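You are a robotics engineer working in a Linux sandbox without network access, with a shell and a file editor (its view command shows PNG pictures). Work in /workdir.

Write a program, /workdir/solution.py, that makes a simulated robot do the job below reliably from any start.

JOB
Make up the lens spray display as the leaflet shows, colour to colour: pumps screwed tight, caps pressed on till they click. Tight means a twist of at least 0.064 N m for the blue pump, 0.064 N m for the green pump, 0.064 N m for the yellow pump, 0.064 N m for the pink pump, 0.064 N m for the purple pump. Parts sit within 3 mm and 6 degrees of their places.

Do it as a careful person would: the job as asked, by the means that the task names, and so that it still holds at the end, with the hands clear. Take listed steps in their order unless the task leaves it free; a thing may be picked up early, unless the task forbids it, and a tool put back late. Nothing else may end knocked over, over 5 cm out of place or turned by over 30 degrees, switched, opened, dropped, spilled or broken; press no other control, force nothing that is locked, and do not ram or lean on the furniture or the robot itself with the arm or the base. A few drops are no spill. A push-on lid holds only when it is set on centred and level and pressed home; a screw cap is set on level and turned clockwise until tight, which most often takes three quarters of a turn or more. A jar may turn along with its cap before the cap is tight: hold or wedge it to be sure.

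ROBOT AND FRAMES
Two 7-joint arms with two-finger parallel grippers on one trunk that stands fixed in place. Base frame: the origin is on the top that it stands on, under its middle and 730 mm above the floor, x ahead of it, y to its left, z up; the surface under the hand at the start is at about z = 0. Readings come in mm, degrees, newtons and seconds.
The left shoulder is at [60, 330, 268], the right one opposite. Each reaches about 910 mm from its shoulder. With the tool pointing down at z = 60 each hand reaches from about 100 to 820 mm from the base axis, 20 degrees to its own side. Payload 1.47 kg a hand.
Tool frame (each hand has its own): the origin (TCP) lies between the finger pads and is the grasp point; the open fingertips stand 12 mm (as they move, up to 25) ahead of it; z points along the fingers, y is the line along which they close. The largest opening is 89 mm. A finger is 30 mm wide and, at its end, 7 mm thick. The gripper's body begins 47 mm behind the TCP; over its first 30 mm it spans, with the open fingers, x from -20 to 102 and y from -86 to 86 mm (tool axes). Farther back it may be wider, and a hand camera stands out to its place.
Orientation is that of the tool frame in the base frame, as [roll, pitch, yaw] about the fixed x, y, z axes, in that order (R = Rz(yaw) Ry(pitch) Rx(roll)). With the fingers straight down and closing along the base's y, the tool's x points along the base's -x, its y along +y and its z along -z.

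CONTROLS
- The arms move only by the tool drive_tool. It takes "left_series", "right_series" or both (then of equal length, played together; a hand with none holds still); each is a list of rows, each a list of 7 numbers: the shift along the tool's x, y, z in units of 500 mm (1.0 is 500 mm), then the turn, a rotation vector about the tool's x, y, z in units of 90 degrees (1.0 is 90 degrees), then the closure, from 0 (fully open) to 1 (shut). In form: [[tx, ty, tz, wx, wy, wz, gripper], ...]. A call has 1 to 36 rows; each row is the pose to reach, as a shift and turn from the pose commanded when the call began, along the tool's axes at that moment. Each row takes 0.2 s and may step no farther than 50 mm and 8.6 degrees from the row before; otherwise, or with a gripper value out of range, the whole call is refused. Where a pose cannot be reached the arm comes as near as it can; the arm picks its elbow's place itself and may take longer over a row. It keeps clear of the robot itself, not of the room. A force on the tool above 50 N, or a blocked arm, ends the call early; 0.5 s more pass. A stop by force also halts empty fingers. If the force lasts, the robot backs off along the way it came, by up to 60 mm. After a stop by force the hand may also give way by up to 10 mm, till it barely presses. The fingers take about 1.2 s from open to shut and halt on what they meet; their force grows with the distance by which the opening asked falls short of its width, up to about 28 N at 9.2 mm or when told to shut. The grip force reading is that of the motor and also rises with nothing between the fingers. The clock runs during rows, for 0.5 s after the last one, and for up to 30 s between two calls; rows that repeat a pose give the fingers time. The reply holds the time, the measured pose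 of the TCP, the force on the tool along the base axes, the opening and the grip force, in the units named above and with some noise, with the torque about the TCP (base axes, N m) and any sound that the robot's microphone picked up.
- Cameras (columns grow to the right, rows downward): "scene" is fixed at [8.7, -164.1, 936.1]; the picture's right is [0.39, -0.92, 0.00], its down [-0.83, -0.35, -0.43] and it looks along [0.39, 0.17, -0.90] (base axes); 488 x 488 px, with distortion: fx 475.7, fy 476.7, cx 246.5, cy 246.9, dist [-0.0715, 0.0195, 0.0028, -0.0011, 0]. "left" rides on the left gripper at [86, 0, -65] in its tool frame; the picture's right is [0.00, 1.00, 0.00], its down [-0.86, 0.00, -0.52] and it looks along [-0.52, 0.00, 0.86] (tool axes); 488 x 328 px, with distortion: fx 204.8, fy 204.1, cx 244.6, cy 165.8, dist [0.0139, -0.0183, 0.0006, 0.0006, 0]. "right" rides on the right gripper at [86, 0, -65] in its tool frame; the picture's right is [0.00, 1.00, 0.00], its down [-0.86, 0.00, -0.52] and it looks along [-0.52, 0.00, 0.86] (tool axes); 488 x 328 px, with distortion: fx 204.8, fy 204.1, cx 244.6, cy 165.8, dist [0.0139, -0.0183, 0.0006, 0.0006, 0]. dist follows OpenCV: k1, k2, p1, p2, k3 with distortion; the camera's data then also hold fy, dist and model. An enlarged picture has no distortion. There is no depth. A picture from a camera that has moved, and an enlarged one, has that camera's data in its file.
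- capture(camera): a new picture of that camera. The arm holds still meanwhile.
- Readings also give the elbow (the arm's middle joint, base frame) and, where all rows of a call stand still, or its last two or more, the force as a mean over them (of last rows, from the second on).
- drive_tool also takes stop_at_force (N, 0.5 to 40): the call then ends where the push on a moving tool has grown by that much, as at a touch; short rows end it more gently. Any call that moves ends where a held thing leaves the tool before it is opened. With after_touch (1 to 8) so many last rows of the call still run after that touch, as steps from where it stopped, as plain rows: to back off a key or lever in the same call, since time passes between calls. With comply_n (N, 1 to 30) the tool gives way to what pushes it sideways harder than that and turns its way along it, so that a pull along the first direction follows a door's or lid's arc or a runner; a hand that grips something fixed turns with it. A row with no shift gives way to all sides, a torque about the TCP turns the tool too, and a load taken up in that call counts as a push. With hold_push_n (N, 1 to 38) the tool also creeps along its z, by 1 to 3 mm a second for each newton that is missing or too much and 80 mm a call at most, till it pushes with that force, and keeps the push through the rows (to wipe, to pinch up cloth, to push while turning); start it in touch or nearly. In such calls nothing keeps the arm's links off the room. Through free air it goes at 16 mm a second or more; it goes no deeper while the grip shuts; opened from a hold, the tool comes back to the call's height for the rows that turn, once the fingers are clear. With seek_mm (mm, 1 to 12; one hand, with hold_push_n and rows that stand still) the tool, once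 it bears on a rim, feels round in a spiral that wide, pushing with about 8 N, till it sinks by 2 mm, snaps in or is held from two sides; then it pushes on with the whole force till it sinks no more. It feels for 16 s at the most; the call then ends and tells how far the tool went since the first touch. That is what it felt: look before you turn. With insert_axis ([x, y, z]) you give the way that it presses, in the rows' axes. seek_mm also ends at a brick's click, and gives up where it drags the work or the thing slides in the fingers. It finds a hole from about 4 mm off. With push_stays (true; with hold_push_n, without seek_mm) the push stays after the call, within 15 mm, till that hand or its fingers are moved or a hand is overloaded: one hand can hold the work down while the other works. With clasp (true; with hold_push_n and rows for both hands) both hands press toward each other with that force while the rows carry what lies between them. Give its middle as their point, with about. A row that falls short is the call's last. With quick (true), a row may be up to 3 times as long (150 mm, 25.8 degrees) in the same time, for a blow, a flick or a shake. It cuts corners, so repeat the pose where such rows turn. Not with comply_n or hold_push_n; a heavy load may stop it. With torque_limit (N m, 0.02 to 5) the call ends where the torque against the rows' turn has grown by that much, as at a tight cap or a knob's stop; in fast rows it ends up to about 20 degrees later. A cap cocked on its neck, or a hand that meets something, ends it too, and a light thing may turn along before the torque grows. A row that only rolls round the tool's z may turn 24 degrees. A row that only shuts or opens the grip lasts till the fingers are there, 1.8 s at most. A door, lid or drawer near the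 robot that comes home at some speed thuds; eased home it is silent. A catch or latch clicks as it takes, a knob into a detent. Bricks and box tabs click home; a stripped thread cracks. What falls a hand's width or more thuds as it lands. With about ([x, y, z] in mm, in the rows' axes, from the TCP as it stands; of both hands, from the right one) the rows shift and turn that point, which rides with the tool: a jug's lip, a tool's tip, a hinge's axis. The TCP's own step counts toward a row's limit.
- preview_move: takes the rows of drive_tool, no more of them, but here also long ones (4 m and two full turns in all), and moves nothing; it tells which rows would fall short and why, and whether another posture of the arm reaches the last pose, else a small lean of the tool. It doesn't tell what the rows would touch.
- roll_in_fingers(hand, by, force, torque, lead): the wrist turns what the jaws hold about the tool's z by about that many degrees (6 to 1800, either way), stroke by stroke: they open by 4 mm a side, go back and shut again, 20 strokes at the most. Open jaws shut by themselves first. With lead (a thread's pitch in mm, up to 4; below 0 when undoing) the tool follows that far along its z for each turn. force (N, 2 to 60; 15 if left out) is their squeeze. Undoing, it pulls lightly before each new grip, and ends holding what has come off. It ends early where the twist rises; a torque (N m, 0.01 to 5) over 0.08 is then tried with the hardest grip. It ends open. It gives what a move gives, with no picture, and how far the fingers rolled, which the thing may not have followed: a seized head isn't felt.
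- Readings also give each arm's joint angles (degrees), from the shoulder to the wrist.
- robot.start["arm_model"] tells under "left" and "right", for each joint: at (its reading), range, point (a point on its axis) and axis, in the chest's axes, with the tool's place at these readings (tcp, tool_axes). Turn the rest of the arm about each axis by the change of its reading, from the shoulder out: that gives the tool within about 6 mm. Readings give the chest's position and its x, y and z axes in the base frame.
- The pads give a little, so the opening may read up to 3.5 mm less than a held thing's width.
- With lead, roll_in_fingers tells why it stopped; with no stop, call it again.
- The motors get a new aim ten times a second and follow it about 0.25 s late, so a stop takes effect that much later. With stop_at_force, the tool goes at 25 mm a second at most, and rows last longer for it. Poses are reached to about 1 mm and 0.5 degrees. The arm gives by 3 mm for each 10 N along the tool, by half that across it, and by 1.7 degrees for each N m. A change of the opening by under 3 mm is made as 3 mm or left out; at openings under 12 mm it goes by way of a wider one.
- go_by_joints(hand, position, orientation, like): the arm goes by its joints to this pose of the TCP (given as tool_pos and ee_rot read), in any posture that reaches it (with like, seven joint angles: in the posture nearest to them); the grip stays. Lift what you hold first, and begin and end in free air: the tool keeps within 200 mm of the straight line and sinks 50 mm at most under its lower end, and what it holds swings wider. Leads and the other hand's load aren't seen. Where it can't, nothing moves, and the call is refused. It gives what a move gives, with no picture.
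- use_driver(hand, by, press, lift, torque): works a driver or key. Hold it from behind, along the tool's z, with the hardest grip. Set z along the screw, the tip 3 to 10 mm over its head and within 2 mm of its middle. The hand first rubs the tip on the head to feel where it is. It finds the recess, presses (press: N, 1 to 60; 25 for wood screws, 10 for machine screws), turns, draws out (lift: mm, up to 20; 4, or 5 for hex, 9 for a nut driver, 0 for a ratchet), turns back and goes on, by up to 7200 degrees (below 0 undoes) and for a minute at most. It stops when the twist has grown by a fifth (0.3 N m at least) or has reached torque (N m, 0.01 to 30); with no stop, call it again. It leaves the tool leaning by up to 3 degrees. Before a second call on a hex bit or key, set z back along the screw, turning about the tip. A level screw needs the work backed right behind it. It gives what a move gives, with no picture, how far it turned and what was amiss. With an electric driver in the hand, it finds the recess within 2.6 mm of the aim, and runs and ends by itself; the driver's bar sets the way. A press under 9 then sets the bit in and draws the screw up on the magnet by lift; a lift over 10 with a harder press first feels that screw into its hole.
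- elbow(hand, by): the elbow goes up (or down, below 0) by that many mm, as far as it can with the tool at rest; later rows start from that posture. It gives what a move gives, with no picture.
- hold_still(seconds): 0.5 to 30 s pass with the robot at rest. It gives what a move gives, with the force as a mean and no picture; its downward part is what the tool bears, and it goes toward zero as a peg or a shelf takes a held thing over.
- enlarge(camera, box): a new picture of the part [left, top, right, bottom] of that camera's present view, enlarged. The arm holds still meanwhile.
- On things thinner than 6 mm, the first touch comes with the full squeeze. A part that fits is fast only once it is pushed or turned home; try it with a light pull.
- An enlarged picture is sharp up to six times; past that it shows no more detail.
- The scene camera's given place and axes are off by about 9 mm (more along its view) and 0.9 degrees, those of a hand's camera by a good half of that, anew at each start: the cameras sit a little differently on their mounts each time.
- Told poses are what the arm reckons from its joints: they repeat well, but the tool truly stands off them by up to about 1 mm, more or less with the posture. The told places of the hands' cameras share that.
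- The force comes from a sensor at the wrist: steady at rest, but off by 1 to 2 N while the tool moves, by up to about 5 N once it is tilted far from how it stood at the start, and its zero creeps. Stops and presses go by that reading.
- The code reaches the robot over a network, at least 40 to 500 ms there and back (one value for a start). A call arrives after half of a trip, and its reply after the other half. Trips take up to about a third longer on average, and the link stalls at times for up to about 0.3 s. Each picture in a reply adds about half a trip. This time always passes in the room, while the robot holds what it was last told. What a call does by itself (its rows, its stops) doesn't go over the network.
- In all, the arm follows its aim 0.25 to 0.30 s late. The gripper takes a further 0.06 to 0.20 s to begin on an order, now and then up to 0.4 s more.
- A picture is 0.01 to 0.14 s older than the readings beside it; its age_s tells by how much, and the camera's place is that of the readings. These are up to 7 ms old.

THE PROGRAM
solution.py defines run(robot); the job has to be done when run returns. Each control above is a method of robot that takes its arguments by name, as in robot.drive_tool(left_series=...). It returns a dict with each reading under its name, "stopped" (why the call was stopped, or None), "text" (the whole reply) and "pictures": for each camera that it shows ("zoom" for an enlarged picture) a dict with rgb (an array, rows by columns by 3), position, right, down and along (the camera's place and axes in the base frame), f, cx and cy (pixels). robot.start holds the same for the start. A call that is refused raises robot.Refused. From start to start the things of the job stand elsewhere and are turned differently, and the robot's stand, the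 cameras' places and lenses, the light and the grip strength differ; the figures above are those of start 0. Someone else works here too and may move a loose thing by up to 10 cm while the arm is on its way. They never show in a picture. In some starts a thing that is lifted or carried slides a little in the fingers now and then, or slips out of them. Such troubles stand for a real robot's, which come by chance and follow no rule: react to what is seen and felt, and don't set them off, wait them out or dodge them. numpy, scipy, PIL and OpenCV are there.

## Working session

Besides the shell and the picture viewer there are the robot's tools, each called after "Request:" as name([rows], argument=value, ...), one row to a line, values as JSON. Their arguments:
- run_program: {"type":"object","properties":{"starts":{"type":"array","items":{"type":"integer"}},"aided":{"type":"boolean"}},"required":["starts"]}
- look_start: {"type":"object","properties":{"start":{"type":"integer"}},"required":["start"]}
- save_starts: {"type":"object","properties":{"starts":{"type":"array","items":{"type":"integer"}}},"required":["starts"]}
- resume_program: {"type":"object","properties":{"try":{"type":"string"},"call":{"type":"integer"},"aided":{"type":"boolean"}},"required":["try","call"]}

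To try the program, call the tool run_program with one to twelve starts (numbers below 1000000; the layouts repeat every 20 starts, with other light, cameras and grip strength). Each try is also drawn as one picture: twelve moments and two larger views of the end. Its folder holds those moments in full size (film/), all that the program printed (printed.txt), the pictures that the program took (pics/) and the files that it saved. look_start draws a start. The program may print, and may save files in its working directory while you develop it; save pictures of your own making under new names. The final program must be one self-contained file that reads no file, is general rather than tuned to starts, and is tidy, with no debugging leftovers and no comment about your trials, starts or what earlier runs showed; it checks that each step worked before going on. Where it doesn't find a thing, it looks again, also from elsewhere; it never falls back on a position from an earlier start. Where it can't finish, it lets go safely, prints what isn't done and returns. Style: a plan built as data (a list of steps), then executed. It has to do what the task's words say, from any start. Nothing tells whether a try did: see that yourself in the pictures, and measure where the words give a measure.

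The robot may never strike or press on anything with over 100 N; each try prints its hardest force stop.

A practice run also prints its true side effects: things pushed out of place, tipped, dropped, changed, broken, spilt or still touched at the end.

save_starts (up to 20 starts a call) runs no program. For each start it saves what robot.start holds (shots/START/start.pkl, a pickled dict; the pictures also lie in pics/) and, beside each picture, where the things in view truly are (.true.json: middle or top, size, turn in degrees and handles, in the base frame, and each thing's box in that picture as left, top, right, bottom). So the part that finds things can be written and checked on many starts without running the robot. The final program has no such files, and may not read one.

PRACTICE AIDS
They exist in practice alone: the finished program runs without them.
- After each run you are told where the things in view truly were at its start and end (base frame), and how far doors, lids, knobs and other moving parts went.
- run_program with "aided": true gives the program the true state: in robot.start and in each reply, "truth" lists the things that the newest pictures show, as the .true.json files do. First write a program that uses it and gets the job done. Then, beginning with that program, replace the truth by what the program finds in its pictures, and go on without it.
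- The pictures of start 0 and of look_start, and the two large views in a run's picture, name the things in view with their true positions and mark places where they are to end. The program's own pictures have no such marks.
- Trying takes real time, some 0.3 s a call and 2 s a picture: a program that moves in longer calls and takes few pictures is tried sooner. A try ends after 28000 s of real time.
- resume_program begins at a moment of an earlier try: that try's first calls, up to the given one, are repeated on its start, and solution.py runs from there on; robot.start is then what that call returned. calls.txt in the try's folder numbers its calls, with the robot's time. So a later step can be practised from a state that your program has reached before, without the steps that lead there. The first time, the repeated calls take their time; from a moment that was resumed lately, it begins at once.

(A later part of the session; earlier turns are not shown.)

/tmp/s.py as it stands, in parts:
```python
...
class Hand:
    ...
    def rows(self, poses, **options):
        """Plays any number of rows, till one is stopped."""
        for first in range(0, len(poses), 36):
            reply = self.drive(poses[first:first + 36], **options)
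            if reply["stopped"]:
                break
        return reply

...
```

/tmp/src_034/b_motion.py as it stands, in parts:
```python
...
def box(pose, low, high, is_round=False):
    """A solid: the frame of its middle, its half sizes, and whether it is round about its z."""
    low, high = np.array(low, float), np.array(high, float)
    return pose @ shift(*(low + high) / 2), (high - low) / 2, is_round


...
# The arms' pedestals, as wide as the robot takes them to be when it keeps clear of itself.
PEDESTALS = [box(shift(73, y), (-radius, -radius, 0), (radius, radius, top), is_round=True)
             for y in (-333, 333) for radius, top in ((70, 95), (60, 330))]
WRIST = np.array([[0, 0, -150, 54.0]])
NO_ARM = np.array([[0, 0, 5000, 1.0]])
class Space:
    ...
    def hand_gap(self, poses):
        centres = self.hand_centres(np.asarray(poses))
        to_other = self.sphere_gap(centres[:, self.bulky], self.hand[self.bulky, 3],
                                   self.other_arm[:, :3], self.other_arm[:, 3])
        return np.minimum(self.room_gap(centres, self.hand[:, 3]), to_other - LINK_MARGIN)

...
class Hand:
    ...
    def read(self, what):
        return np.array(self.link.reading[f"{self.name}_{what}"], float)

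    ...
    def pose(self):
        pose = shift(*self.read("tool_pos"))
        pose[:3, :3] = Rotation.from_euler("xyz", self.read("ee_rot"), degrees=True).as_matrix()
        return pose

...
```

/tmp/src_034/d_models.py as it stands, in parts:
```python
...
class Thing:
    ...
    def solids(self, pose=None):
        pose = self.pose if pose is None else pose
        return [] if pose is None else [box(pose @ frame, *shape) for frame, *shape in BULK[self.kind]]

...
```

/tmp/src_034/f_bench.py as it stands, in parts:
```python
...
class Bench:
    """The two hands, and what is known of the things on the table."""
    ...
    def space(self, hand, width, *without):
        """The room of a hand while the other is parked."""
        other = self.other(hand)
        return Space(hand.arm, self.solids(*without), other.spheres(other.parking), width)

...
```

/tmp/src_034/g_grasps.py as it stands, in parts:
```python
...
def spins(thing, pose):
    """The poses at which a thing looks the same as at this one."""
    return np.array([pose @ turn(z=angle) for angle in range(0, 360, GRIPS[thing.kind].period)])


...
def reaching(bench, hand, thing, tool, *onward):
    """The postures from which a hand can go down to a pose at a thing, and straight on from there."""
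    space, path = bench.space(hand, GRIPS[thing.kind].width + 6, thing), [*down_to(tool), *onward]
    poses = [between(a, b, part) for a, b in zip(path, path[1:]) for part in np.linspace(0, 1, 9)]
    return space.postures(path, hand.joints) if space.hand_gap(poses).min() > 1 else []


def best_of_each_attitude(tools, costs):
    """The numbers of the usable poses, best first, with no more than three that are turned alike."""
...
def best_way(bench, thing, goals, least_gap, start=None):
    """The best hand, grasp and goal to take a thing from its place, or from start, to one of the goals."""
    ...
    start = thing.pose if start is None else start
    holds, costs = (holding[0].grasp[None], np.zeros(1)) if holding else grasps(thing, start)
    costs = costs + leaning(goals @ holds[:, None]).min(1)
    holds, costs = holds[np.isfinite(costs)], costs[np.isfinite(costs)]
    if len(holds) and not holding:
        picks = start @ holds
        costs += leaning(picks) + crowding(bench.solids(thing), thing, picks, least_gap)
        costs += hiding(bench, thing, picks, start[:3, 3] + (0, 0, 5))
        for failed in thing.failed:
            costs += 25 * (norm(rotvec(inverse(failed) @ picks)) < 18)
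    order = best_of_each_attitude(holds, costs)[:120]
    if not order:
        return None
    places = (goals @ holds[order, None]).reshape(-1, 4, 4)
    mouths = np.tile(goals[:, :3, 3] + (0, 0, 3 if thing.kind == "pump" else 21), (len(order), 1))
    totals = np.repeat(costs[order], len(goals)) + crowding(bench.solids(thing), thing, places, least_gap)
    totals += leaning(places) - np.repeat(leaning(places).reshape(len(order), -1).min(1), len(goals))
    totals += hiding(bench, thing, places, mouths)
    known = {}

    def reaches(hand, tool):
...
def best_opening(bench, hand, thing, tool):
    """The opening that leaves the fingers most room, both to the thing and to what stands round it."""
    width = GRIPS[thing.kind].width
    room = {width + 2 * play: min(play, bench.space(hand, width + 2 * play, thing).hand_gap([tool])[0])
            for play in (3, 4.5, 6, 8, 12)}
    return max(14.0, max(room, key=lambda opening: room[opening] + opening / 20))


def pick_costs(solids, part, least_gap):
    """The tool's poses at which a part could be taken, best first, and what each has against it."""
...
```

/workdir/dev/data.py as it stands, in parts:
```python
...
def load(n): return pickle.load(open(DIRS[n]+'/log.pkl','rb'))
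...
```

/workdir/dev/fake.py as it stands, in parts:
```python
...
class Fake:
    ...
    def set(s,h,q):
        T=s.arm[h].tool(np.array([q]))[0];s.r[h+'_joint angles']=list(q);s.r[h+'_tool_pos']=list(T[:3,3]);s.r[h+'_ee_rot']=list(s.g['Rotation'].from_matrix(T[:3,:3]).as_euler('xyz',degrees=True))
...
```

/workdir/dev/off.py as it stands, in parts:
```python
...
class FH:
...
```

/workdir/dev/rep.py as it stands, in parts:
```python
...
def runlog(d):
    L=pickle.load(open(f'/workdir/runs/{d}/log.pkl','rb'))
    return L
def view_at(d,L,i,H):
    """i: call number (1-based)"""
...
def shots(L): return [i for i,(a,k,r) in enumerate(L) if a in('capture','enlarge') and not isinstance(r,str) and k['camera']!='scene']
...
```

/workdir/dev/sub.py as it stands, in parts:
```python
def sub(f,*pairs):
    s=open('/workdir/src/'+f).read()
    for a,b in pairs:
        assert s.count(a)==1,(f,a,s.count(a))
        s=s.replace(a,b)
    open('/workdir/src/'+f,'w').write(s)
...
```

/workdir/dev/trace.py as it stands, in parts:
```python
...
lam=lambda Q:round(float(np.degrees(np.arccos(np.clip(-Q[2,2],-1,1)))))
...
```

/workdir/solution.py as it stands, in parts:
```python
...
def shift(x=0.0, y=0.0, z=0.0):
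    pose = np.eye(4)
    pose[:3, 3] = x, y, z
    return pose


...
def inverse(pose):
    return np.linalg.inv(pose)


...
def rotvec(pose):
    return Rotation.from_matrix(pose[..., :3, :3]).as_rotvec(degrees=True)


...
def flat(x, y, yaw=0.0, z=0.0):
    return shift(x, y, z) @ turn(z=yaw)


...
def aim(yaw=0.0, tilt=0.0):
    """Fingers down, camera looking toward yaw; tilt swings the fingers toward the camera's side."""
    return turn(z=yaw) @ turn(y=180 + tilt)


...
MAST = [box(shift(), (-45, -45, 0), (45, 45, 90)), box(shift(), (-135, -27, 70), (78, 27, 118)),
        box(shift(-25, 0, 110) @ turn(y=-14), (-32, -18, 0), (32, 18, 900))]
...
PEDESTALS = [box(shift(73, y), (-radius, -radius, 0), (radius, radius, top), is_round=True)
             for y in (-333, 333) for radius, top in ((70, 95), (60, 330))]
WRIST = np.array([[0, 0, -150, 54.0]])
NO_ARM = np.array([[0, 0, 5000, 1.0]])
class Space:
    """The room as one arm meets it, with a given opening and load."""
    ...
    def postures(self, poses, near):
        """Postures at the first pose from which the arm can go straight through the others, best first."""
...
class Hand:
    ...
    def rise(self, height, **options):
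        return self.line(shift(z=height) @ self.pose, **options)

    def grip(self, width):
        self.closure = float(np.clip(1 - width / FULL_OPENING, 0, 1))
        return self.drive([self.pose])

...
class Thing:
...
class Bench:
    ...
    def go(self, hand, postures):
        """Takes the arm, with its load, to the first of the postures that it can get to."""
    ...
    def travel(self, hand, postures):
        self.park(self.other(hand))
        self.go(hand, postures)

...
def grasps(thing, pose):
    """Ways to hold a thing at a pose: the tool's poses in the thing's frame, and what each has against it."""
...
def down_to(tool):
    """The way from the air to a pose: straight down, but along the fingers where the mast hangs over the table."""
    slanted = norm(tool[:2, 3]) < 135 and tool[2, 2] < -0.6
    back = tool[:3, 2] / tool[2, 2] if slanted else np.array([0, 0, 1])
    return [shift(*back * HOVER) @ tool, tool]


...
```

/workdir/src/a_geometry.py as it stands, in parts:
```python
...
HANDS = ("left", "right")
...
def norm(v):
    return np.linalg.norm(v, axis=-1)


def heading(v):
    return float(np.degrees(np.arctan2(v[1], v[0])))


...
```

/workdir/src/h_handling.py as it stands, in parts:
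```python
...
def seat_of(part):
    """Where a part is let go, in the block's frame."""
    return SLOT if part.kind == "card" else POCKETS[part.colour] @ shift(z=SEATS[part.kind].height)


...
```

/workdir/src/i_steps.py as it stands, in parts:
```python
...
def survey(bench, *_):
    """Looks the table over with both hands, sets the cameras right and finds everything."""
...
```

```bash
cd /workdir; cat dev/dry.py dev/fake.py dev/fakeall.py dev/alldry.sh | cut -c1-220; grep -h "TAKE pink bottle\|bottle.*middle" runs/023_start31/*.txt runs/027_start51/trace.txt | cut -c1-150 | head -5; sed -n '/^ *2[2-9][0-9] /p' runs/034_start91/trace.txt | grep TAKE | head -3
```

```text
"""planner dry run on the surveyed layouts: kinematic fake robot, no pictures"""
exec(open("/workdir/dev/off.py").read());import warnings;warnings.simplefilter("ignore")
from fake import Fake
import copy
WORLD=pickle.load(open('/workdir/dev/world.pkl','rb'))
V='-v' in sys.argv
def dry(n,world=None):
    th,cl=world or WORLD[n];st=copy.deepcopy({k:v for k,v in load(n)[0][2].items() if k!='pictures'});F=Fake(globals(),st);state={'turn':0,'w':0};notes=[]
    d0=F.drive_tool
    def drive(**k):
        h='left' if 'left_series' in k else 'right';F.r['stopped']=None;F.r['text']='heard: snap'
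        if 'torque_limit' in k:
            state['turn']+=k[h+'_series'][-1][5]*90
        if 'hold_push_n' in k and 'torque_limit' in k and state['turn']>750: F.r['stopped']='torque';k[h+'_series']=k[h+'_series'][:1]
        d0(**k)
        F.r[h+'_gripper_width']=max(F.r[h+'_gripper_width'],state['w']);r=dict(F.r);F.r['stopped']=None;return r
    F.drive_tool=drive
    B=Bench(F);g=globals()
    def survey_(b,*_):
        for hand in b.hands:
            if hand.pose[2,3]<310: hand.rise(320-hand.pose[2,3])
            hand.mount=shift(86,0,-65);hand.mount[:3,:3]=np.transpose([[0,1,0],[-.855,0,-.519],[-.519,0,.855]])
        b.park(b.hands[1]);list(b.tour())
        b.fixtures=MAST+PEDESTALS+[(*s[:2],False) for s in cl]
        for k,c,p in th:
            if k=='leaflet': b.fixtures=b.fixtures+Thing(k).solids(p)
            else:
                t=b.parts.get((k,c)) or getattr(b,k);t.pose,t.lost=p,False
        b.surveyed=True
    Bench.look=lambda *a:[];Bench.enlarge=lambda *a:0;Bench.refind=lambda *a:1;Bench.watch=lambda *a:0
    g['sight_block']=lambda b,h,v:b.block.pose;g['offset_from']=lambda *a:(1,0)
    def wrapf(name,pre=None,post=None):
        f=g.setdefault('_o_'+name,g[name])
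        def w(*a,**k):
            pre and pre(*a);r=f(*a,**k);post and post(r,*a);return r
        w.__name__=name;g[name]=w
    def lam(T): return round(float(np.degrees(np.arccos(np.clip(-T[2,2],-1,1)))))
    def pre_take(b,way,t,*o):
        state['w']=GRIPS[t.kind].width;P=t.pose@way.grasp;Q=way.goal@way.grasp
        gap=lambda T:round(float(b.space(way.hand,state['w']+6,t).hand_gap([T])[0]),1)
        if V or gap(P)<4 or gap(Q)<4 or lam(Q)>65 or (t.kind!='pump' and lam(P)>30): notes.append(f'{t}:{way.hand.name[0]} {lam(P)}/{lam(Q)} g{gap(P)}/{gap(Q)}')
    wrapf('take',pre_take)
    wrapf('lay_aside',None,lambda r,b,p,*a:r and notes.append(f'ASIDE {p}'))
    wrapf('slide_holder',lambda b,goal:notes.append(f'SLIDE {(goal-b.holder.pose)[:2,3].round()}'))
    def post_stroke(r,b,p):
        state['w']=23;state['turn']=0
        if r[2]<200 or V: notes.append(f'stroke {p} {r[2]}')
    wrapf('screwing_stroke',None,post_stroke)
    plan=make_plan(B);plan[0].action=survey_
    for s in plan:
        def mk(f,s):
            def a(*x):
                try: f(*x)
                except Trouble as e: notes.append(f'!{s}: {e}');raise
            a.__name__=f.__name__;return a
        s.action=mk(s.action,s)
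    t0=time.time();execute(B,plan);un=[s for s in plan if s.subject not in B.done]
    print(n,f'cpu {time.time()-t0:.0f} sim {F.r["t"]:.0f}','UNDONE '+str([f'{s}: {s.trouble}' for s in un]) if un else 'ok','|','; '.join(notes)[:900],flush=True)
if __name__=='__main__':
    for n in [int(a) for a in sys.argv[1:] if a.isdigit()] or WORLD: dry(n)
import pickle,sys,numpy as np,copy
class Fake:
    class Refused(Exception): pass
    def __init__(s,g,start):
        s.g=g;s.start=start;s.r={k:v for k,v in start.items() if k not in('pictures','arm_model')}
        s.arm={h:g['Arm'](start['arm_model'][h],g['shift'](*start['chest position'])) for h in('left','right')}
        s.r['t']=0;s.r['text']='';s.r['stopped']=None
    def set(s,h,q):
        T=s.arm[h].tool(np.array([q]))[0];s.r[h+'_joint angles']=list(q);s.r[h+'_tool_pos']=list(T[:3,3]);s.r[h+'_ee_rot']=list(s.g['Rotation'].from_matrix(T[:3,:3]).as_euler('xyz',degrees=True))
    def go_by_joints(s,hand,position,orientation,like):
        s.r['t']+=1+abs(np.array(like)-s.r[hand+'_joint angles']).max()/60;s.set(hand,like);return dict(s.r)
    def drive_tool(s,**k):
        g=s.g
        for h in('left','right'):
            if h+'_series' in k:
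                q=np.array([s.r[h+'_joint angles']]);T0=s.arm[h].tool(q)[0];prev=np.eye(4)
                assert len(k[h+'_series'])<=36
                for row in k[h+'_series']:
                    D=g['shift'](*np.array(row[:3])*500)@g['turn'](*np.array(row[3:6])*90);st=g['inverse'](prev)@D;prev=D
                    assert g['norm'](st[:3,3])<=50 and (g['norm'](g['rotvec'](st))<=8.6 or g['norm'](g['rotvec'](st)[:2])<1e-6)
                    q,ok=s.arm[h].solve(T0@D,q,rounds=4);s.r['t']+=.2
                s.set(h,q[0]);s.r[h+'_gripper_width']=89*(1-row[6])
        s.r['t']+=.7;return dict(s.r)
    def capture(s,**k):
        sys.path.insert(0,'.');from truth import truth
        return {'truth':list(truth(2).values())}
    def enlarge(s,**k): return {}
    def hold_still(s,**k): return dict(s.r)
    def roll_in_fingers(s,**k): return dict(s.r)
if __name__=='__main__':
    g={};exec(open('solution.py').read(),g)
    st=pickle.load(open('shots/2/start.pkl','rb'))
    if len(sys.argv)>1: st.update(pickle.load(open(sys.argv[1],'rb'))[int(sys.argv[2])][2])
    g['save']=lambda:0
    g['run'](Fake(g,st))
import pickle,sys,io,contextlib
sys.path.insert(0,'dev')
from fake import Fake
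g={};exec(open('solution.py').read(),g);g['save']=lambda:0
for n in range(20):
    f=Fake(g,pickle.load(open(f'shots/{n}/start.pkl','rb')));o=io.StringIO()
    try:
        with contextlib.redirect_stdout(o): g['run'](f)
        print(n,'ok',round(f.r['t']),[l.split()[1:3] for l in o.getvalue().split('\n') if l.startswith('plan')])
    except Exception as e: print(n,repr(e),o.getvalue().count('plan'))
export OMP_NUM_THREADS=1 OPENBLAS_NUM_THREADS=1; (timeout 570 python3 dev/dry.py 20 21 22 23 24 25 26 27 28 29 > /tmp/d1 2>&1 &  timeout 570 python3 dev/dry.py 30 32 33 34 35 36 37 38 39 > /tmp/d2 2>&1; wait); cat /tmp/d
 226  353.9 TAKE pink bottle left lean 30 30 at [ 46.5 238.   -0. ]
 248  385.1 TAKE pink bottle left lean 30 30 at [ 46.6 238.1  -0. ]
 257  397.2 TAKE green pump right lean 50 40 at [ 381.4 -312.3   11.4]
```

```bash
cd /workdir; cat > dev/bench_of.py <<'E'
"""a Bench as it stood after the survey of a traced run"""
exec(open('/workdir/dev/rep.py').read())
from fake import Fake
import copy,warnings;warnings.simplefilter('ignore')
def bench_of(d):
    L=runlog(d);H={n:FH(n) for n in HANDS};V=[view_at(d,L,i,H) for i in shots(L)[:24]]
    F=Fake(globals(),copy.deepcopy(L[0][2]));b=Bench(F);keep=Bench.tour
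    Bench.tour=lambda s:[V];survey(b);Bench.tour=keep
    for h in b.hands: h.mount=H[h.name].mount;F.set(h.name,h.parking)
    b.link.reading=dict(F.r);return b,F
E
cat > /tmp/p1.py <<'E'
exec(open('/workdir/dev/bench_of.py').read())
b,F=bench_of('034_start91');p=b.parts['bottle','pink'];print(p.pose[:3,3],heading(p.pose[:,0]))
goals=spins(p,b.block.pose@seat_of(p));lam=lambda Q:round(float(np.degrees(np.arccos(np.clip(-Q[2,2],-1,1)))))
for gone in ([],[('bottle','purple')],[('bottle','purple'),('pump','pink')]):
  for k in gone: b.parts[k].pose=None
  picks,costs=pick_costs(b.solids(p),p,1.5);print('gone',gone,len(picks))
  for k in best_of_each_attitude(picks,costs)[:60]:
    T=picks[k];r=[reaching(b,h,p,T) for h in b.hands]
    if len(r[0]) or len(r[1]): print(' ',round(costs[k]),'lean',lam(T),'fingers to',round(heading(T[:,2])),'cam',round(heading(T[:,0])),T[:3,3],'gap',b.space(b.hands[0],34,p).hand_gap([T])[0].round(1),[len(x) for x in r],[x[0].round() for x in r if len(x)])
print(b.hands[0].arm.low,b.hands[0].arm.high)
E
python3 /tmp/p1.py
```

```text
[ 46.57 238.38  -0.  ] 44.909064000493416
gone [] 26
  21 lean 30 fingers to 45 cam -135 [ 34.33 226.17  69.95] gap 11.7 [2, 0] [array([ 71., -68.,  46., 164.,  19.,  98., -52.])]
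gone [('bottle', 'purple')] 26
  21 lean 30 fingers to 45 cam -135 [ 34.33 226.17  69.95] gap 11.7 [2, 0] [array([ 71., -68.,  46., 164.,  19.,  98., -52.])]
gone [('bottle', 'purple'), ('pump', 'pink')] 26
  21 lean 30 fingers to 45 cam -135 [ 34.33 226.17  69.95] gap 11.7 [2, 0] [array([ 71., -68.,  46., 164.,  19.,  98., -52.])]
[-175. -116. -175.   -3. -175.  -95. -175.] [175. 118. 175. 181. 175. 178. 175.]
```

```bash
cd /workdir; cat > dev/x_prev.py <<'E'
def run(robot):
    b=Bench(robot);pose=flat(46.57,238.38,44.9);p=Thing('bottle','pink',pose)
    holds,costs=grasps(p,pose);picks=pose@holds;seen=set();out=[]
    lam=lambda Q:round(float(np.degrees(np.arccos(np.clip(-Q[2,2],-1,1)))))
    for k in np.argsort(costs):
        T=picks[k];key=tuple(T[:3,:3].round(2).flat)
        if key in seen: continue
        seen.add(key);gap=Space(None,MAST+PEDESTALS,NO_ARM,34,WRIST).hand_gap([T])[0]
        if gap<-22: continue
        for h in b.hands:
            steps=inverse(h.pose)@np.array([shift(z=100)@T,T]);rows=np.c_[steps[:,:3,3]/500,rotvec(steps)/90,[.42,.42]]
            r=robot.preview_move(**{h.name+'_series':rows.tolist()})
            sp=Space(h.arm,MAST+PEDESTALS,NO_ARM,34)
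            out.append(f'{h.name[0]} lean {lam(T)} fing {heading(T[:,2]):.0f} cam {heading(T[:,0]):.0f} gap {gap:.0f} mine {len(sp.postures(down_to(T),h.joints))} | '+r['text'].replace('\n',' / '))
    open('prev.txt','w').write('\n'.join(out));print(len(out))
E
cat src/[a-z]_*.py dev/x_prev.py > solution.py; grep -n "go_by\|capture" runs/034_start91/calls.txt | sed -n '/^9[0-3]:/p;/^8[89]:/p' | cut -c1-120
```

```text
90:90 160.5 s go_by_joints
91:91 160.6 s capture
```

Request:
resume_program(try="034_start91", call=90)

```text
start 91: the program ran to its end; ended at 165 s after 50 calls; force stops 0; side effects: none; picture: runs/035_start91/film.png
truly, at the start (base frame, mm): counter block middle [300.0, 57.0, 14.0], turned -91.0 degrees; blue bottle middle [256.0, 294.0, 39.0], turned -61.0 degrees; green bottle middle [170.0, -27.0, 39.0], turned 71.0 degrees; yellow bottle middle [394.0, 297.0, 39.0], turned 97.0 degrees; pink bottle middle [46.0, 238.0, 39.0], turned -43.0 degrees; purple bottle middle [88.0, 160.0, 39.0], turned -178.0 degrees; header card middle [336.0, -217.0, 83.0], turned 0.0 degrees; blue pump middle [337.0, -128.0, 12.0], turned -84.0 degrees; blue cap middle [227.0, 241.0, 12.0], turned 121.0 degrees; green pump middle [379.0, -306.0, 12.0], turned -56.0 degrees; green cap middle [211.0, -111.0, 12.0], turned 176.0 degrees; yellow pump middle [152.0, 103.0, 12.0], turned 17.0 degrees; yellow cap middle [307.0, 268.0, 12.0], turned 26.0 degrees; pink pump middle [141.0, 235.0, 12.0], turned -171.0 degrees; pink cap middle [224.0, -4.0, 12.0], turned 1.0 degrees; purple pump middle [411.0, 176.0, 12.0], turned -19.0 degrees
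truly, at the end (base frame, mm): counter block middle [300.0, 57.0, 14.0], turned -91.0 degrees; blue bottle middle [290.0, 157.0, 47.0], turned -91.0 degrees; green bottle middle [289.0, 107.0, 47.0], turned -91.0 degrees; yellow bottle middle [288.0, 57.0, 47.0], turned 89.0 degrees; pink bottle middle [46.0, 238.0, 39.0], turned -43.0 degrees; purple bottle middle [88.0, 160.0, 39.0], turned -178.0 degrees; header card middle [336.0, -217.0, 83.0], turned 0.0 degrees; blue pump middle [337.0, -128.0, 12.0], turned -84.0 degrees; blue cap middle [227.0, 241.0, 12.0], turned 121.0 degrees; green pump middle [379.0, -306.0, 12.0], turned -56.0 degrees; green cap middle [211.0, -111.0, 12.0], turned 176.0 degrees; yellow pump middle [152.0, 103.0, 12.0], turned 17.0 degrees; yellow cap middle [307.0, 268.0, 12.0], turned 26.0 degrees; pink pump middle [141.0, 235.0, 12.0], turned -171.0 degrees; pink cap middle [224.0, -4.0, 12.0], turned 1.0 degrees; purple pump middle [411.0, 176.0, 12.0], turned -19.0 degrees
50
```

```bash
cd /workdir; cut -c1-330 runs/035_start91/prev.txt | sed 's/the arm would meet the robot.s body/BODY/g; s/ degrees/°/g; s/short by //g' | grep '^l'; echo; sed 's/the arm would meet the robot.s body/BODY/g; s/ degrees/°/g; s/short by //g' runs/035_start91/prev.txt | grep '^r' | cut -c1-260
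```

```text
l lean 60 fing 45 cam -135 gap -4 mine 0 | left hand would fall short: row 1, 2 (row 1: BODY; 12.0 mm and 27.0°; no clear posture reaches the last pose from here)
l lean 10 fing 135 cam 135 gap -5 mine 0 | left hand would fall short: row 1, 2 (row 1: BODY; 16.0 mm and 93.0°; no clear posture reaches the last pose from here)
l lean 0 fing 45 cam -135 gap -19 mine 0 | left hand would fall short: row 1, 2 (row 1: BODY; 15.0 mm and 25.0°; no clear posture reaches the last pose from here)
l lean 10 fing 45 cam -135 gap -6 mine 0 | left hand would fall short: row 1, 2 (row 1: BODY; 13.0 mm and 17.0°; no clear posture reaches the last pose from here)
l lean 0 fing -45 cam 135 gap -16 mine 0 | left hand would fall short: row 1, 2 (row 1: BODY; 17.0 mm and 90.0°; no clear posture reaches the last pose from here)
l lean 20 fing 135 cam 135 gap -1 mine 0 | left hand would fall short: row 1, 2 (row 1: BODY; 17.0 mm and 97.0°; no clear posture reaches the last pose from here)
l lean 50 fing 45 cam 45 gap -2 mine 3 | left hand would fall short: row 1, 2 (row 1: BODY; 6.0 mm and 95.0°; no clear posture reaches the last pose from here)
l lean 60 fing 45 cam 45 gap -4 mine 0 | left hand would fall short: row 1, 2 (row 1: BODY; 7.0 mm and 92.0°; no clear posture reaches the last pose from here)
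l lean 40 fing 135 cam -45 gap -2 mine 22 | left hand would fall short: row 1, 2 (row 1: BODY; 5.0 mm and 22.0°; no clear posture reaches the last pose from here)
l lean 50 fing 135 cam -45 gap -3 mine 0 | left hand would fall short: row 1, 2 (row 1: BODY; 5.0 mm and 26.0°; no clear posture reaches the last pose from here)
l lean 60 fing 135 cam -45 gap -4 mine 0 | left hand would fall short: row 1, 2 (row 1: BODY; 6.0 mm and 31.0°; no clear posture reaches the last pose from here)
l lean 40 fing 45 cam 45 gap 0 mine 3 | left hand would fall short: row 1, 2 (row 1: BODY; 5.0 mm and 95.0°; no clear posture reaches the last pose from here)
l lean 30 fing 45 cam 45 gap -12 mine 0 | left hand would fall short: row 1, 2 (row 1: BODY; 5.0 mm and 97.0°; no clear posture reaches the last pose from here)
l lean 0 fing 135 cam -45 gap -16 mine 0 | left hand would fall short: row 1, 2 (row 1: BODY; 8.0 mm and 43.0°; no clear posture reaches the last pose from here)
l lean 40 fing 45 cam -135 gap 0 mine 18 | left hand would fall short: row 1, 2 (row 1: BODY; 8.0 mm and 9.0°; no clear posture reaches the last pose from here)
l lean 30 fing 45 cam -135 gap 2 mine 0 | left hand would fall short: row 1, 2 (row 1: BODY; 9.0 mm and 0.0°; no clear posture reaches the last pose from here)
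l lean 50 fing 45 cam -135 gap -2 mine 18 | left hand would fall short: row 1, 2 (row 1: BODY; 10.0 mm and 18.0°; no clear posture reaches the last pose from here)
l lean 10 fing 135 cam -45 gap -5 mine 0 | left hand would fall short: row 1, 2 (row 1: BODY; 4.0 mm and 22.0°; no clear posture reaches the last pose from here)
l lean 20 fing 45 cam -135 gap 2 mine 0 | left hand would fall short: row 1, 2 (row 1: BODY; 11.0 mm and 8.0°; no clear posture reaches the last pose from here)
l lean 60 fing 135 cam 135 gap -4 mine 2 | left hand would fall short: row 1, 2 (row 1: BODY; 17.0 mm and 114.0°; no clear posture reaches the last pose from here)
l lean 30 fing 135 cam 135 gap -1 mine 0 | left hand would fall short: row 1, 2 (row 1: BODY; 18.0 mm and 100.0°; no clear posture reaches the last pose from here)
l lean 40 fing 135 cam 135 gap -2 mine 9 | left hand would fall short: row 1, 2 (row 1: BODY; 18.0 mm and 104.0°; no clear posture reaches the last pose from here)
l lean 50 fing 135 cam 135 gap -3 mine 8 | left hand would fall short: row 1, 2 (row 1: BODY; 17.0 mm and 109.0°; no clear posture reaches the last pose from here)
l lean 30 fing 135 cam -45 gap -1 mine 0 | left hand would fall short: row 1, 2 (row 1: BODY; 4.0 mm and 20.0°; no clear posture reaches the last pose from here)
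l lean 20 fing 135 cam -45 gap -1 mine 0 | left hand would fall short: row 1, 2 (row 1: BODY; 4.0 mm and 21.0°; no clear posture reaches the last pose from here)

r lean 60 fing 45 cam -135 gap -4 mine 0 | right hand would fall short: row 1, 2 (row 1: BODY; 159.0 mm and 20.0°; no clear posture reaches the last pose from here)
r lean 10 fing 135 cam 135 gap -5 mine 19 | right hand would fall short: row 1, 2 (row 1: BODY; 295.0 mm and 61.0°; no clear posture reaches the last pose from here)
r lean 0 fing 45 cam -135 gap -19 mine 0 | right hand would fall short: row 1, 2 (row 1: BODY; 126.0 mm and 9.0°; no clear posture reaches the last pose from here)
r lean 10 fing 45 cam -135 gap -6 mine 11 | right hand would fall short: row 1, 2 (row 1: BODY; 123.0 mm and 10.0°; no clear posture reaches the last pose from here)
r lean 0 fing -45 cam 135 gap -16 mine 0 | right hand would fall short: row 1, 2 (row 1: BODY; 302.0 mm and 63.0°; no clear posture reaches the last pose from here)
r lean 20 fing 135 cam 135 gap -1 mine 17 | right hand would fall short: row 1, 2 (row 1: BODY; 293.0 mm and 61.0°; no clear posture reaches the last pose from here)
r lean 50 fing 45 cam 45 gap -2 mine 9 | right hand would fall short: row 1, 2 (row 1: BODY; 212.0 mm and 46.0°; no clear posture reaches the last pose from here)
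r lean 60 fing 45 cam 45 gap -4 mine 0 | right hand would fall short: row 1, 2 (row 1: BODY; 251.0 mm and 54.0°; no clear posture reaches the last pose from here)
r lean 40 fing 135 cam -45 gap -2 mine 18 | right hand would fall short: row 1, 2 (row 1: the arm would meet the other arm; 19.0 mm and 2.0°; no clear posture reaches the last pose from here)
r lean 50 fing 135 cam -45 gap -3 mine 16 | right hand would fall short: row 1, 2 (row 1: the arm would meet the other arm; 20.0 mm and 2.0°; no clear posture reaches the last pose from here)
r lean 60 fing 135 cam -45 gap -4 mine 20 | right hand would fall short: row 1, 2 (row 1: the arm would meet the other arm; 22.0 mm and 3.0°; no clear posture reaches the last pose from here)
r lean 40 fing 45 cam 45 gap 0 mine 15 | right hand would fall short: row 1, 2 (row 1: the arm would meet the other arm; 131.0 mm and 28.0°; no clear posture reaches the last pose from here)
r lean 30 fing 45 cam 45 gap -12 mine 21 | right hand would fall short: row 1, 2 (row 1: the arm would meet the other arm; 121.0 mm and 25.0°; no clear posture reaches the last pose from here)
r lean 0 fing 135 cam -45 gap -16 mine 0 | right hand would fall short: row 1, 2 (row 1: the arm would meet the other arm; 44.0 mm and 3.0°; no clear posture reaches the last pose from here)
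r lean 40 fing 45 cam -135 gap 0 mine 10 | right hand would fall short: row 1, 2 (row 1: BODY; 157.0 mm and 16.0°; no clear posture reaches the last pose from here)
r lean 30 fing 45 cam -135 gap 2 mine 10 | right hand would fall short: row 1, 2 (row 1: BODY; 146.0 mm and 13.0°; no clear posture reaches the last pose from here)
r lean 50 fing 45 cam -135 gap -2 mine 5 | right hand would fall short: row 1, 2 (row 1: BODY; 157.0 mm and 18.0°; no clear posture reaches the last pose from here)
r lean 10 fing 135 cam -45 gap -5 mine 17 | right hand would fall short: row 1, 2 (row 1: the arm would meet the other arm; 28.0 mm and 2.0°; no clear posture reaches the last pose from here)
r lean 20 fing 45 cam -135 gap 2 mine 9 | right hand would fall short: row 1, 2 (row 1: the arm would meet the other arm; 98.0 mm and 8.0°; no clear posture reaches the last pose from here)
r lean 60 fing 135 cam 135 gap -4 mine 15 | right hand would fall short: row 1, 2 (row 1: BODY; 242.0 mm and 52.0°; no clear posture reaches the last pose from here)
r lean 30 fing 135 cam 135 gap -1 mine 17 | right hand would fall short: row 1, 2 (row 1: BODY; 281.0 mm and 59.0°; no clear posture reaches the last pose from here)
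r lean 40 fing 135 cam 135 gap -2 mine 16 | right hand would fall short: row 1, 2 (row 1: BODY; 267.0 mm and 57.0°; no clear posture reaches the last pose from here)
r lean 50 fing 135 cam 135 gap -3 mine 14 | right hand would fall short: row 1, 2 (row 1: BODY; 246.0 mm and 53.0°; no clear posture reaches the last pose from here)
r lean 30 fing 135 cam -45 gap -1 mine 17 | right hand would fall short: row 1, 2 (row 1: the arm would meet the other arm; 19.0 mm and 2.0°; no clear posture reaches the last pose from here)
r lean 20 fing 135 cam -45 gap -1 mine 16 | right hand would fall short: row 1, 2 (row 1: the arm would meet the other arm; 19.0 mm and 2.0°; no clear posture reaches the last pose from here)
```

```bash
cd /workdir; cat > dev/x_prev.py <<'E'
def run(robot):
    b=Bench(robot);b.fixtures=MAST+PEDESTALS;out=[];h=b.hands[0];h.grip(0);h.rise(60)
    def ok(*poses):
        steps=inverse(h.pose)@np.array(poses);rows=np.c_[steps[:,:3,3]/500,rotvec(steps)/90,np.ones(len(poses))]
        t=robot.preview_move(left_series=rows.tolist())['text'];return 'fall short' not in t,t
    for ang in (-135,-120,-105,-90,-75,-60,-45,-20,0):
        def at(r,z,flip):
            return flat(73,333,ang)@shift(r+28.3,0,z+4)@(aim(0,50) if flip else aim(180,-50))
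        for flip in (0,1):
            sp=b.space(h,14);P=sp.postures([at(110,220,flip),at(110,100,flip),at(90,100,flip)],h.joints)
            if not len(P): continue
            try: b.go(h,P)
            except Trouble as e: out.append(f'{ang} {e}');continue
            res=[]
            for z in (35,50,65,80,95,110,130,160,200):
                lo,hi=40,125
                if not ok(at(hi,220,flip),at(hi,z,flip))[0]: res.append('X');continue
                for _ in range(6):
                    m=(lo+hi)/2
                    if ok(at(125,220,flip),at(125,z,flip),at(m,z,flip))[0]: hi=m
                    else: lo=m
                res.append(round(hi))
            out.append(f'{ang} flip {flip} {h.pose[:3,2].round(2)} {res}')
            break
        open('prev.txt','w').write('\n'.join(out))
E
cat src/[a-z]_*.py dev/x_prev.py > solution.py; python3 - <<'E'
exec(open('/workdir/solution.py').read())
for T in (aim(0,50),aim(180,-50),aim(0,-50),aim(180,50)): print(T[:3,2].round(2),T[:3,0].round(2))
E
```

```text
[-0.77  0.   -0.64] [-0.64  0.    0.77]
[-0.77  0.   -0.64] [ 0.64 -0.   -0.77]
[ 0.77  0.   -0.64] [-0.64  0.   -0.77]
[ 0.77 -0.   -0.64] [ 0.64 -0.    0.77]
```

Request:
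resume_program(try="034_start91", call=90)

```text
start 91: the program ran to its end; ended at 204 s after 451 calls; force stops 0; side effects: none; picture: runs/036_start91/film.png
truly, at the start (base frame, mm): counter block middle [300.0, 57.0, 14.0], turned -91.0 degrees; blue bottle middle [256.0, 294.0, 39.0], turned -61.0 degrees; green bottle middle [170.0, -27.0, 39.0], turned 71.0 degrees; yellow bottle middle [394.0, 297.0, 39.0], turned 97.0 degrees; pink bottle middle [46.0, 238.0, 39.0], turned -43.0 degrees; purple bottle middle [88.0, 160.0, 39.0], turned -178.0 degrees; header card middle [336.0, -217.0, 83.0], turned 0.0 degrees; blue pump middle [337.0, -128.0, 12.0], turned -84.0 degrees; blue cap middle [227.0, 241.0, 12.0], turned 121.0 degrees; green pump middle [379.0, -306.0, 12.0], turned -56.0 degrees; green cap middle [211.0, -111.0, 12.0], turned 176.0 degrees; yellow pump middle [152.0, 103.0, 12.0], turned 17.0 degrees; yellow cap middle [307.0, 268.0, 12.0], turned 26.0 degrees; pink pump middle [141.0, 235.0, 12.0], turned -171.0 degrees; pink cap middle [224.0, -4.0, 12.0], turned 1.0 degrees; purple pump middle [411.0, 176.0, 12.0], turned -19.0 degrees
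truly, at the end (base frame, mm): counter block middle [300.0, 57.0, 14.0], turned -91.0 degrees; blue bottle middle [290.0, 157.0, 47.0], turned -91.0 degrees; green bottle middle [289.0, 107.0, 47.0], turned -91.0 degrees; yellow bottle middle [288.0, 57.0, 47.0], turned 89.0 degrees; pink bottle middle [46.0, 238.0, 39.0], turned -43.0 degrees; purple bottle middle [88.0, 160.0, 39.0], turned -178.0 degrees; header card middle [336.0, -217.0, 83.0], turned 0.0 degrees; blue pump middle [337.0, -128.0, 12.0], turned -84.0 degrees; blue cap middle [227.0, 241.0, 12.0], turned 121.0 degrees; green pump middle [379.0, -306.0, 12.0], turned -56.0 degrees; green cap middle [211.0, -111.0, 12.0], turned 176.0 degrees; yellow pump middle [152.0, 103.0, 12.0], turned 17.0 degrees; yellow cap middle [307.0, 268.0, 12.0], turned 26.0 degrees; pink pump middle [141.0, 235.0, 12.0], turned -171.0 degrees; pink cap middle [224.0, -4.0, 12.0], turned 1.0 degrees; purple pump middle [411.0, 176.0, 12.0], turned -19.0 degrees
```

```bash
cd /workdir; cat runs/036_start91/prev.txt
```

```text
-135 flip 0 [ 0.55  0.54 -0.64] [96, 96, 96, 96, 93, 82, 82, 82, 77]
-90 flip 0 [ 0.    0.77 -0.64] [68, 68, 68, 68, 64, 64, 64, 64, 65]
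-75 flip 0 [-0.21  0.74 -0.64] [69, 69, 69, 69, 64, 59, 59, 59, 59]
-60 flip 0 [-0.38  0.66 -0.64] [71, 71, 71, 71, 65, 59, 59, 59, 56]
-45 flip 0 [-0.54  0.54 -0.64] [71, 71, 71, 71, 67, 59, 59, 59, 53]
-20 flip 0 [-0.72  0.26 -0.64] [71, 71, 71, 71, 67, 59, 59, 59, 51]
0 flip 0 [-0.77 -0.   -0.64] [69, 69, 69, 69, 64, 57, 57, 57, 48]
```

```bash
cd /workdir; cat > dev/x_prev.py <<'E'
def run(robot):
    b=Bench(robot);b.fixtures=MAST+PEDESTALS;out=[];L,R=b.hands;L.grip(0);L.rise(60);R.grip(0)
    def ok(h,*poses):
        steps=inverse(h.pose)@np.array(poses);rows=np.c_[steps[:,:3,3]/500,rotvec(steps)/90,np.ones(len(poses))]
        t=robot.preview_move(**{h.name+'_series':rows.tolist()})['text'];return 'fall short' not in t
    for h in (L,R):
      for x in (-30,-10,10,30,50,70,90):
        def at(r,z,flip):
            return flat(x,333,-90)@shift(r+28.3,0,z+4)@(aim(0,50) if flip else aim(180,-50))
        for flip in (0,1):
            sp=b.space(h,14);P=sp.postures([at(110,220,flip),at(110,100,flip),at(90,100,flip)],h.joints)
            if not len(P): continue
            try: b.travel(h,P)
            except Trouble as e: out.append(f'{x} {e}');continue
            res=[]
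            for z in (35,80,110,160,200):
                lo,hi=20,110
                if not ok(h,at(hi,220,flip),at(hi,z,flip)): res.append('X');continue
                for _ in range(6):
                    m=(lo+hi)/2
                    if ok(h,at(110,220,flip),at(110,z,flip),at(m,z,flip)): hi=m
                    else: lo=m
                res.append(round(hi))
            out.append(f'{h.name} x {x} flip {flip} {res}')
            break
        open('prev.txt','w').write('\n'.join(out))
E
cat src/[a-z]_*.py dev/x_prev.py > solution.py
```

```text
(no output)
```

Request:
resume_program(try="034_start91", call=90)

```text
start 91: the program ran to its end; ended at 180 s after 141 calls; force stops 0; side effects: none; picture: runs/037_start91/film.png
truly, at the start (base frame, mm): counter block middle [300.0, 57.0, 14.0], turned -91.0 degrees; blue bottle middle [256.0, 294.0, 39.0], turned -61.0 degrees; green bottle middle [170.0, -27.0, 39.0], turned 71.0 degrees; yellow bottle middle [394.0, 297.0, 39.0], turned 97.0 degrees; pink bottle middle [46.0, 238.0, 39.0], turned -43.0 degrees; purple bottle middle [88.0, 160.0, 39.0], turned -178.0 degrees; header card middle [336.0, -217.0, 83.0], turned 0.0 degrees; blue pump middle [337.0, -128.0, 12.0], turned -84.0 degrees; blue cap middle [227.0, 241.0, 12.0], turned 121.0 degrees; green pump middle [379.0, -306.0, 12.0], turned -56.0 degrees; green cap middle [211.0, -111.0, 12.0], turned 176.0 degrees; yellow pump middle [152.0, 103.0, 12.0], turned 17.0 degrees; yellow cap middle [307.0, 268.0, 12.0], turned 26.0 degrees; pink pump middle [141.0, 235.0, 12.0], turned -171.0 degrees; pink cap middle [224.0, -4.0, 12.0], turned 1.0 degrees; purple pump middle [411.0, 176.0, 12.0], turned -19.0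 degrees
truly, at the end (base frame, mm): counter block middle [300.0, 57.0, 14.0], turned -91.0 degrees; blue bottle middle [290.0, 157.0, 47.0], turned -91.0 degrees; green bottle middle [289.0, 107.0, 47.0], turned -91.0 degrees; yellow bottle middle [288.0, 57.0, 47.0], turned 89.0 degrees; pink bottle middle [46.0, 238.0, 39.0], turned -43.0 degrees; purple bottle middle [88.0, 160.0, 39.0], turned -178.0 degrees; header card middle [336.0, -217.0, 83.0], turned 0.0 degrees; blue cap middle [227.0, 241.0, 12.0], turned 121.0 degrees; green pump middle [379.0, -306.0, 12.0], turned -56.0 degrees; yellow pump middle [152.0, 103.0, 12.0], turned 17.0 degrees; yellow cap middle [307.0, 268.0, 12.0], turned 26.0 degrees; pink pump middle [141.0, 235.0, 12.0], turned -171.0 degrees; pink cap middle [224.0, -4.0, 12.0], turned 1.0 degrees; purple cap middle [144.0, 164.0, 12.0], turned 165.0 degrees; card holder middle [336.0, -219.0, 10.0], turned 0.0 degrees; square sun lens middle [155.0, 505.0, 24.0], turned -90.0 degrees
```

```bash
cd /workdir; cat runs/037_start91/prev.txt
```

```text
left x 30 flip 0 ['X', 71, 65, 65, 59]
left x 50 flip 0 [68, 68, 66, 66, 66]
left x 70 flip 0 [69, 69, 65, 65, 65]
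left x 90 flip 0 [68, 68, 58, 58, 58]
```

```bash
cd /workdir; cat > /tmp/e4.py <<'E'
exec(open('/workdir/dev/sub.py').read())
sub('b_motion.py',('''PEDESTALS = [box(shift(73, y), (-radius, -radius, 0), (radius, radius, top), is_round=True)
             for y in (-333, 333) for radius, top in ((70, 95), (60, 330))]
''','''PEDESTALS = [box(shift(73, y), *shape) for y in (-333, 333) for shape in (
    ((-70, -70, 0), (70, 70, 95), True), ((-110, -68, 0), (3, 68, 95)),
    ((-60, -60, 0), (60, 60, 330), True), ((-53, -65, 0), (3, 65, 330)))]
'''))
sub('g_grasps.py',('''        for failed in thing.failed:
            costs += 25 * (norm(rotvec(inverse(failed) @ picks)) < 18)
''','''        for failed in thing.failed:
            steps = inverse(failed) @ picks
            costs += 25 * (norm(rotvec(steps)) < 18)
            costs[(norm(rotvec(steps)) < 5) & (norm(steps[:, :3, 3]) < 4)] = np.inf
'''))
E
python3 /tmp/e4.py; cat > /tmp/p2.py <<'E'
exec(open('/workdir/dev/bench_of.py').read())
b,F=bench_of('034_start91');p=b.parts['bottle','pink']
goals=spins(p,b.block.pose@seat_of(p));lam=lambda Q:round(float(np.degrees(np.arccos(np.clip(-Q[2,2],-1,1)))))
for gap in (4,1.5):
  p.failed=()
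  for k in range(6):
    w=best_way(b,p,goals,gap)
    if not w: print(gap,None);break
    T=p.pose@w.grasp;o=best_opening(b,w.hand,p,T);print(gap,w.hand.name,lam(T),round(heading(T[:,2])),round(heading(T[:,0])),T[:3,3],o,b.space(w.hand,o,p).hand_gap([T]));p.failed+=(T,)
E
python3 /tmp/p2.py; python3 - <<'E'
import pickle
W=pickle.load(open('/workdir/dev/world.pkl','rb'));print(list(W));th,cl=W[20];print([(k,c) for k,c,p in th],len(cl),len(cl[0]))
E
```

```text
4 left 30 45 -135 [ 34.33 226.17  69.95] 37.0 [3.41]
4 None
1.5 left 30 45 -135 [ 34.33 226.17  69.95] 37.0 [3.41]
1.5 None
[20, 21, 22, 23, 24, 25, 26, 27, 28, 29, 30, 32, 33, 34, 35, 36, 37, 38, 39]
[('block', None), ('holder', None), ('card', None), ('stand', None), ('leaflet', None), ('leaflet', None), ('bottle', 'blue'), ('bottle', 'green'), ('bottle', 'yellow'), ('bottle', 'pink'), ('bottle', 'purple'), ('pump', 'blue'), ('pump', 'green'), ('pump', 'yellow'), ('pump', 'pink'), ('pump', 'purple'), ('cap', 'blue'), ('cap', 'green'), ('cap', 'yellow'), ('cap', 'pink'), ('cap', 'purple')] 5 2
```

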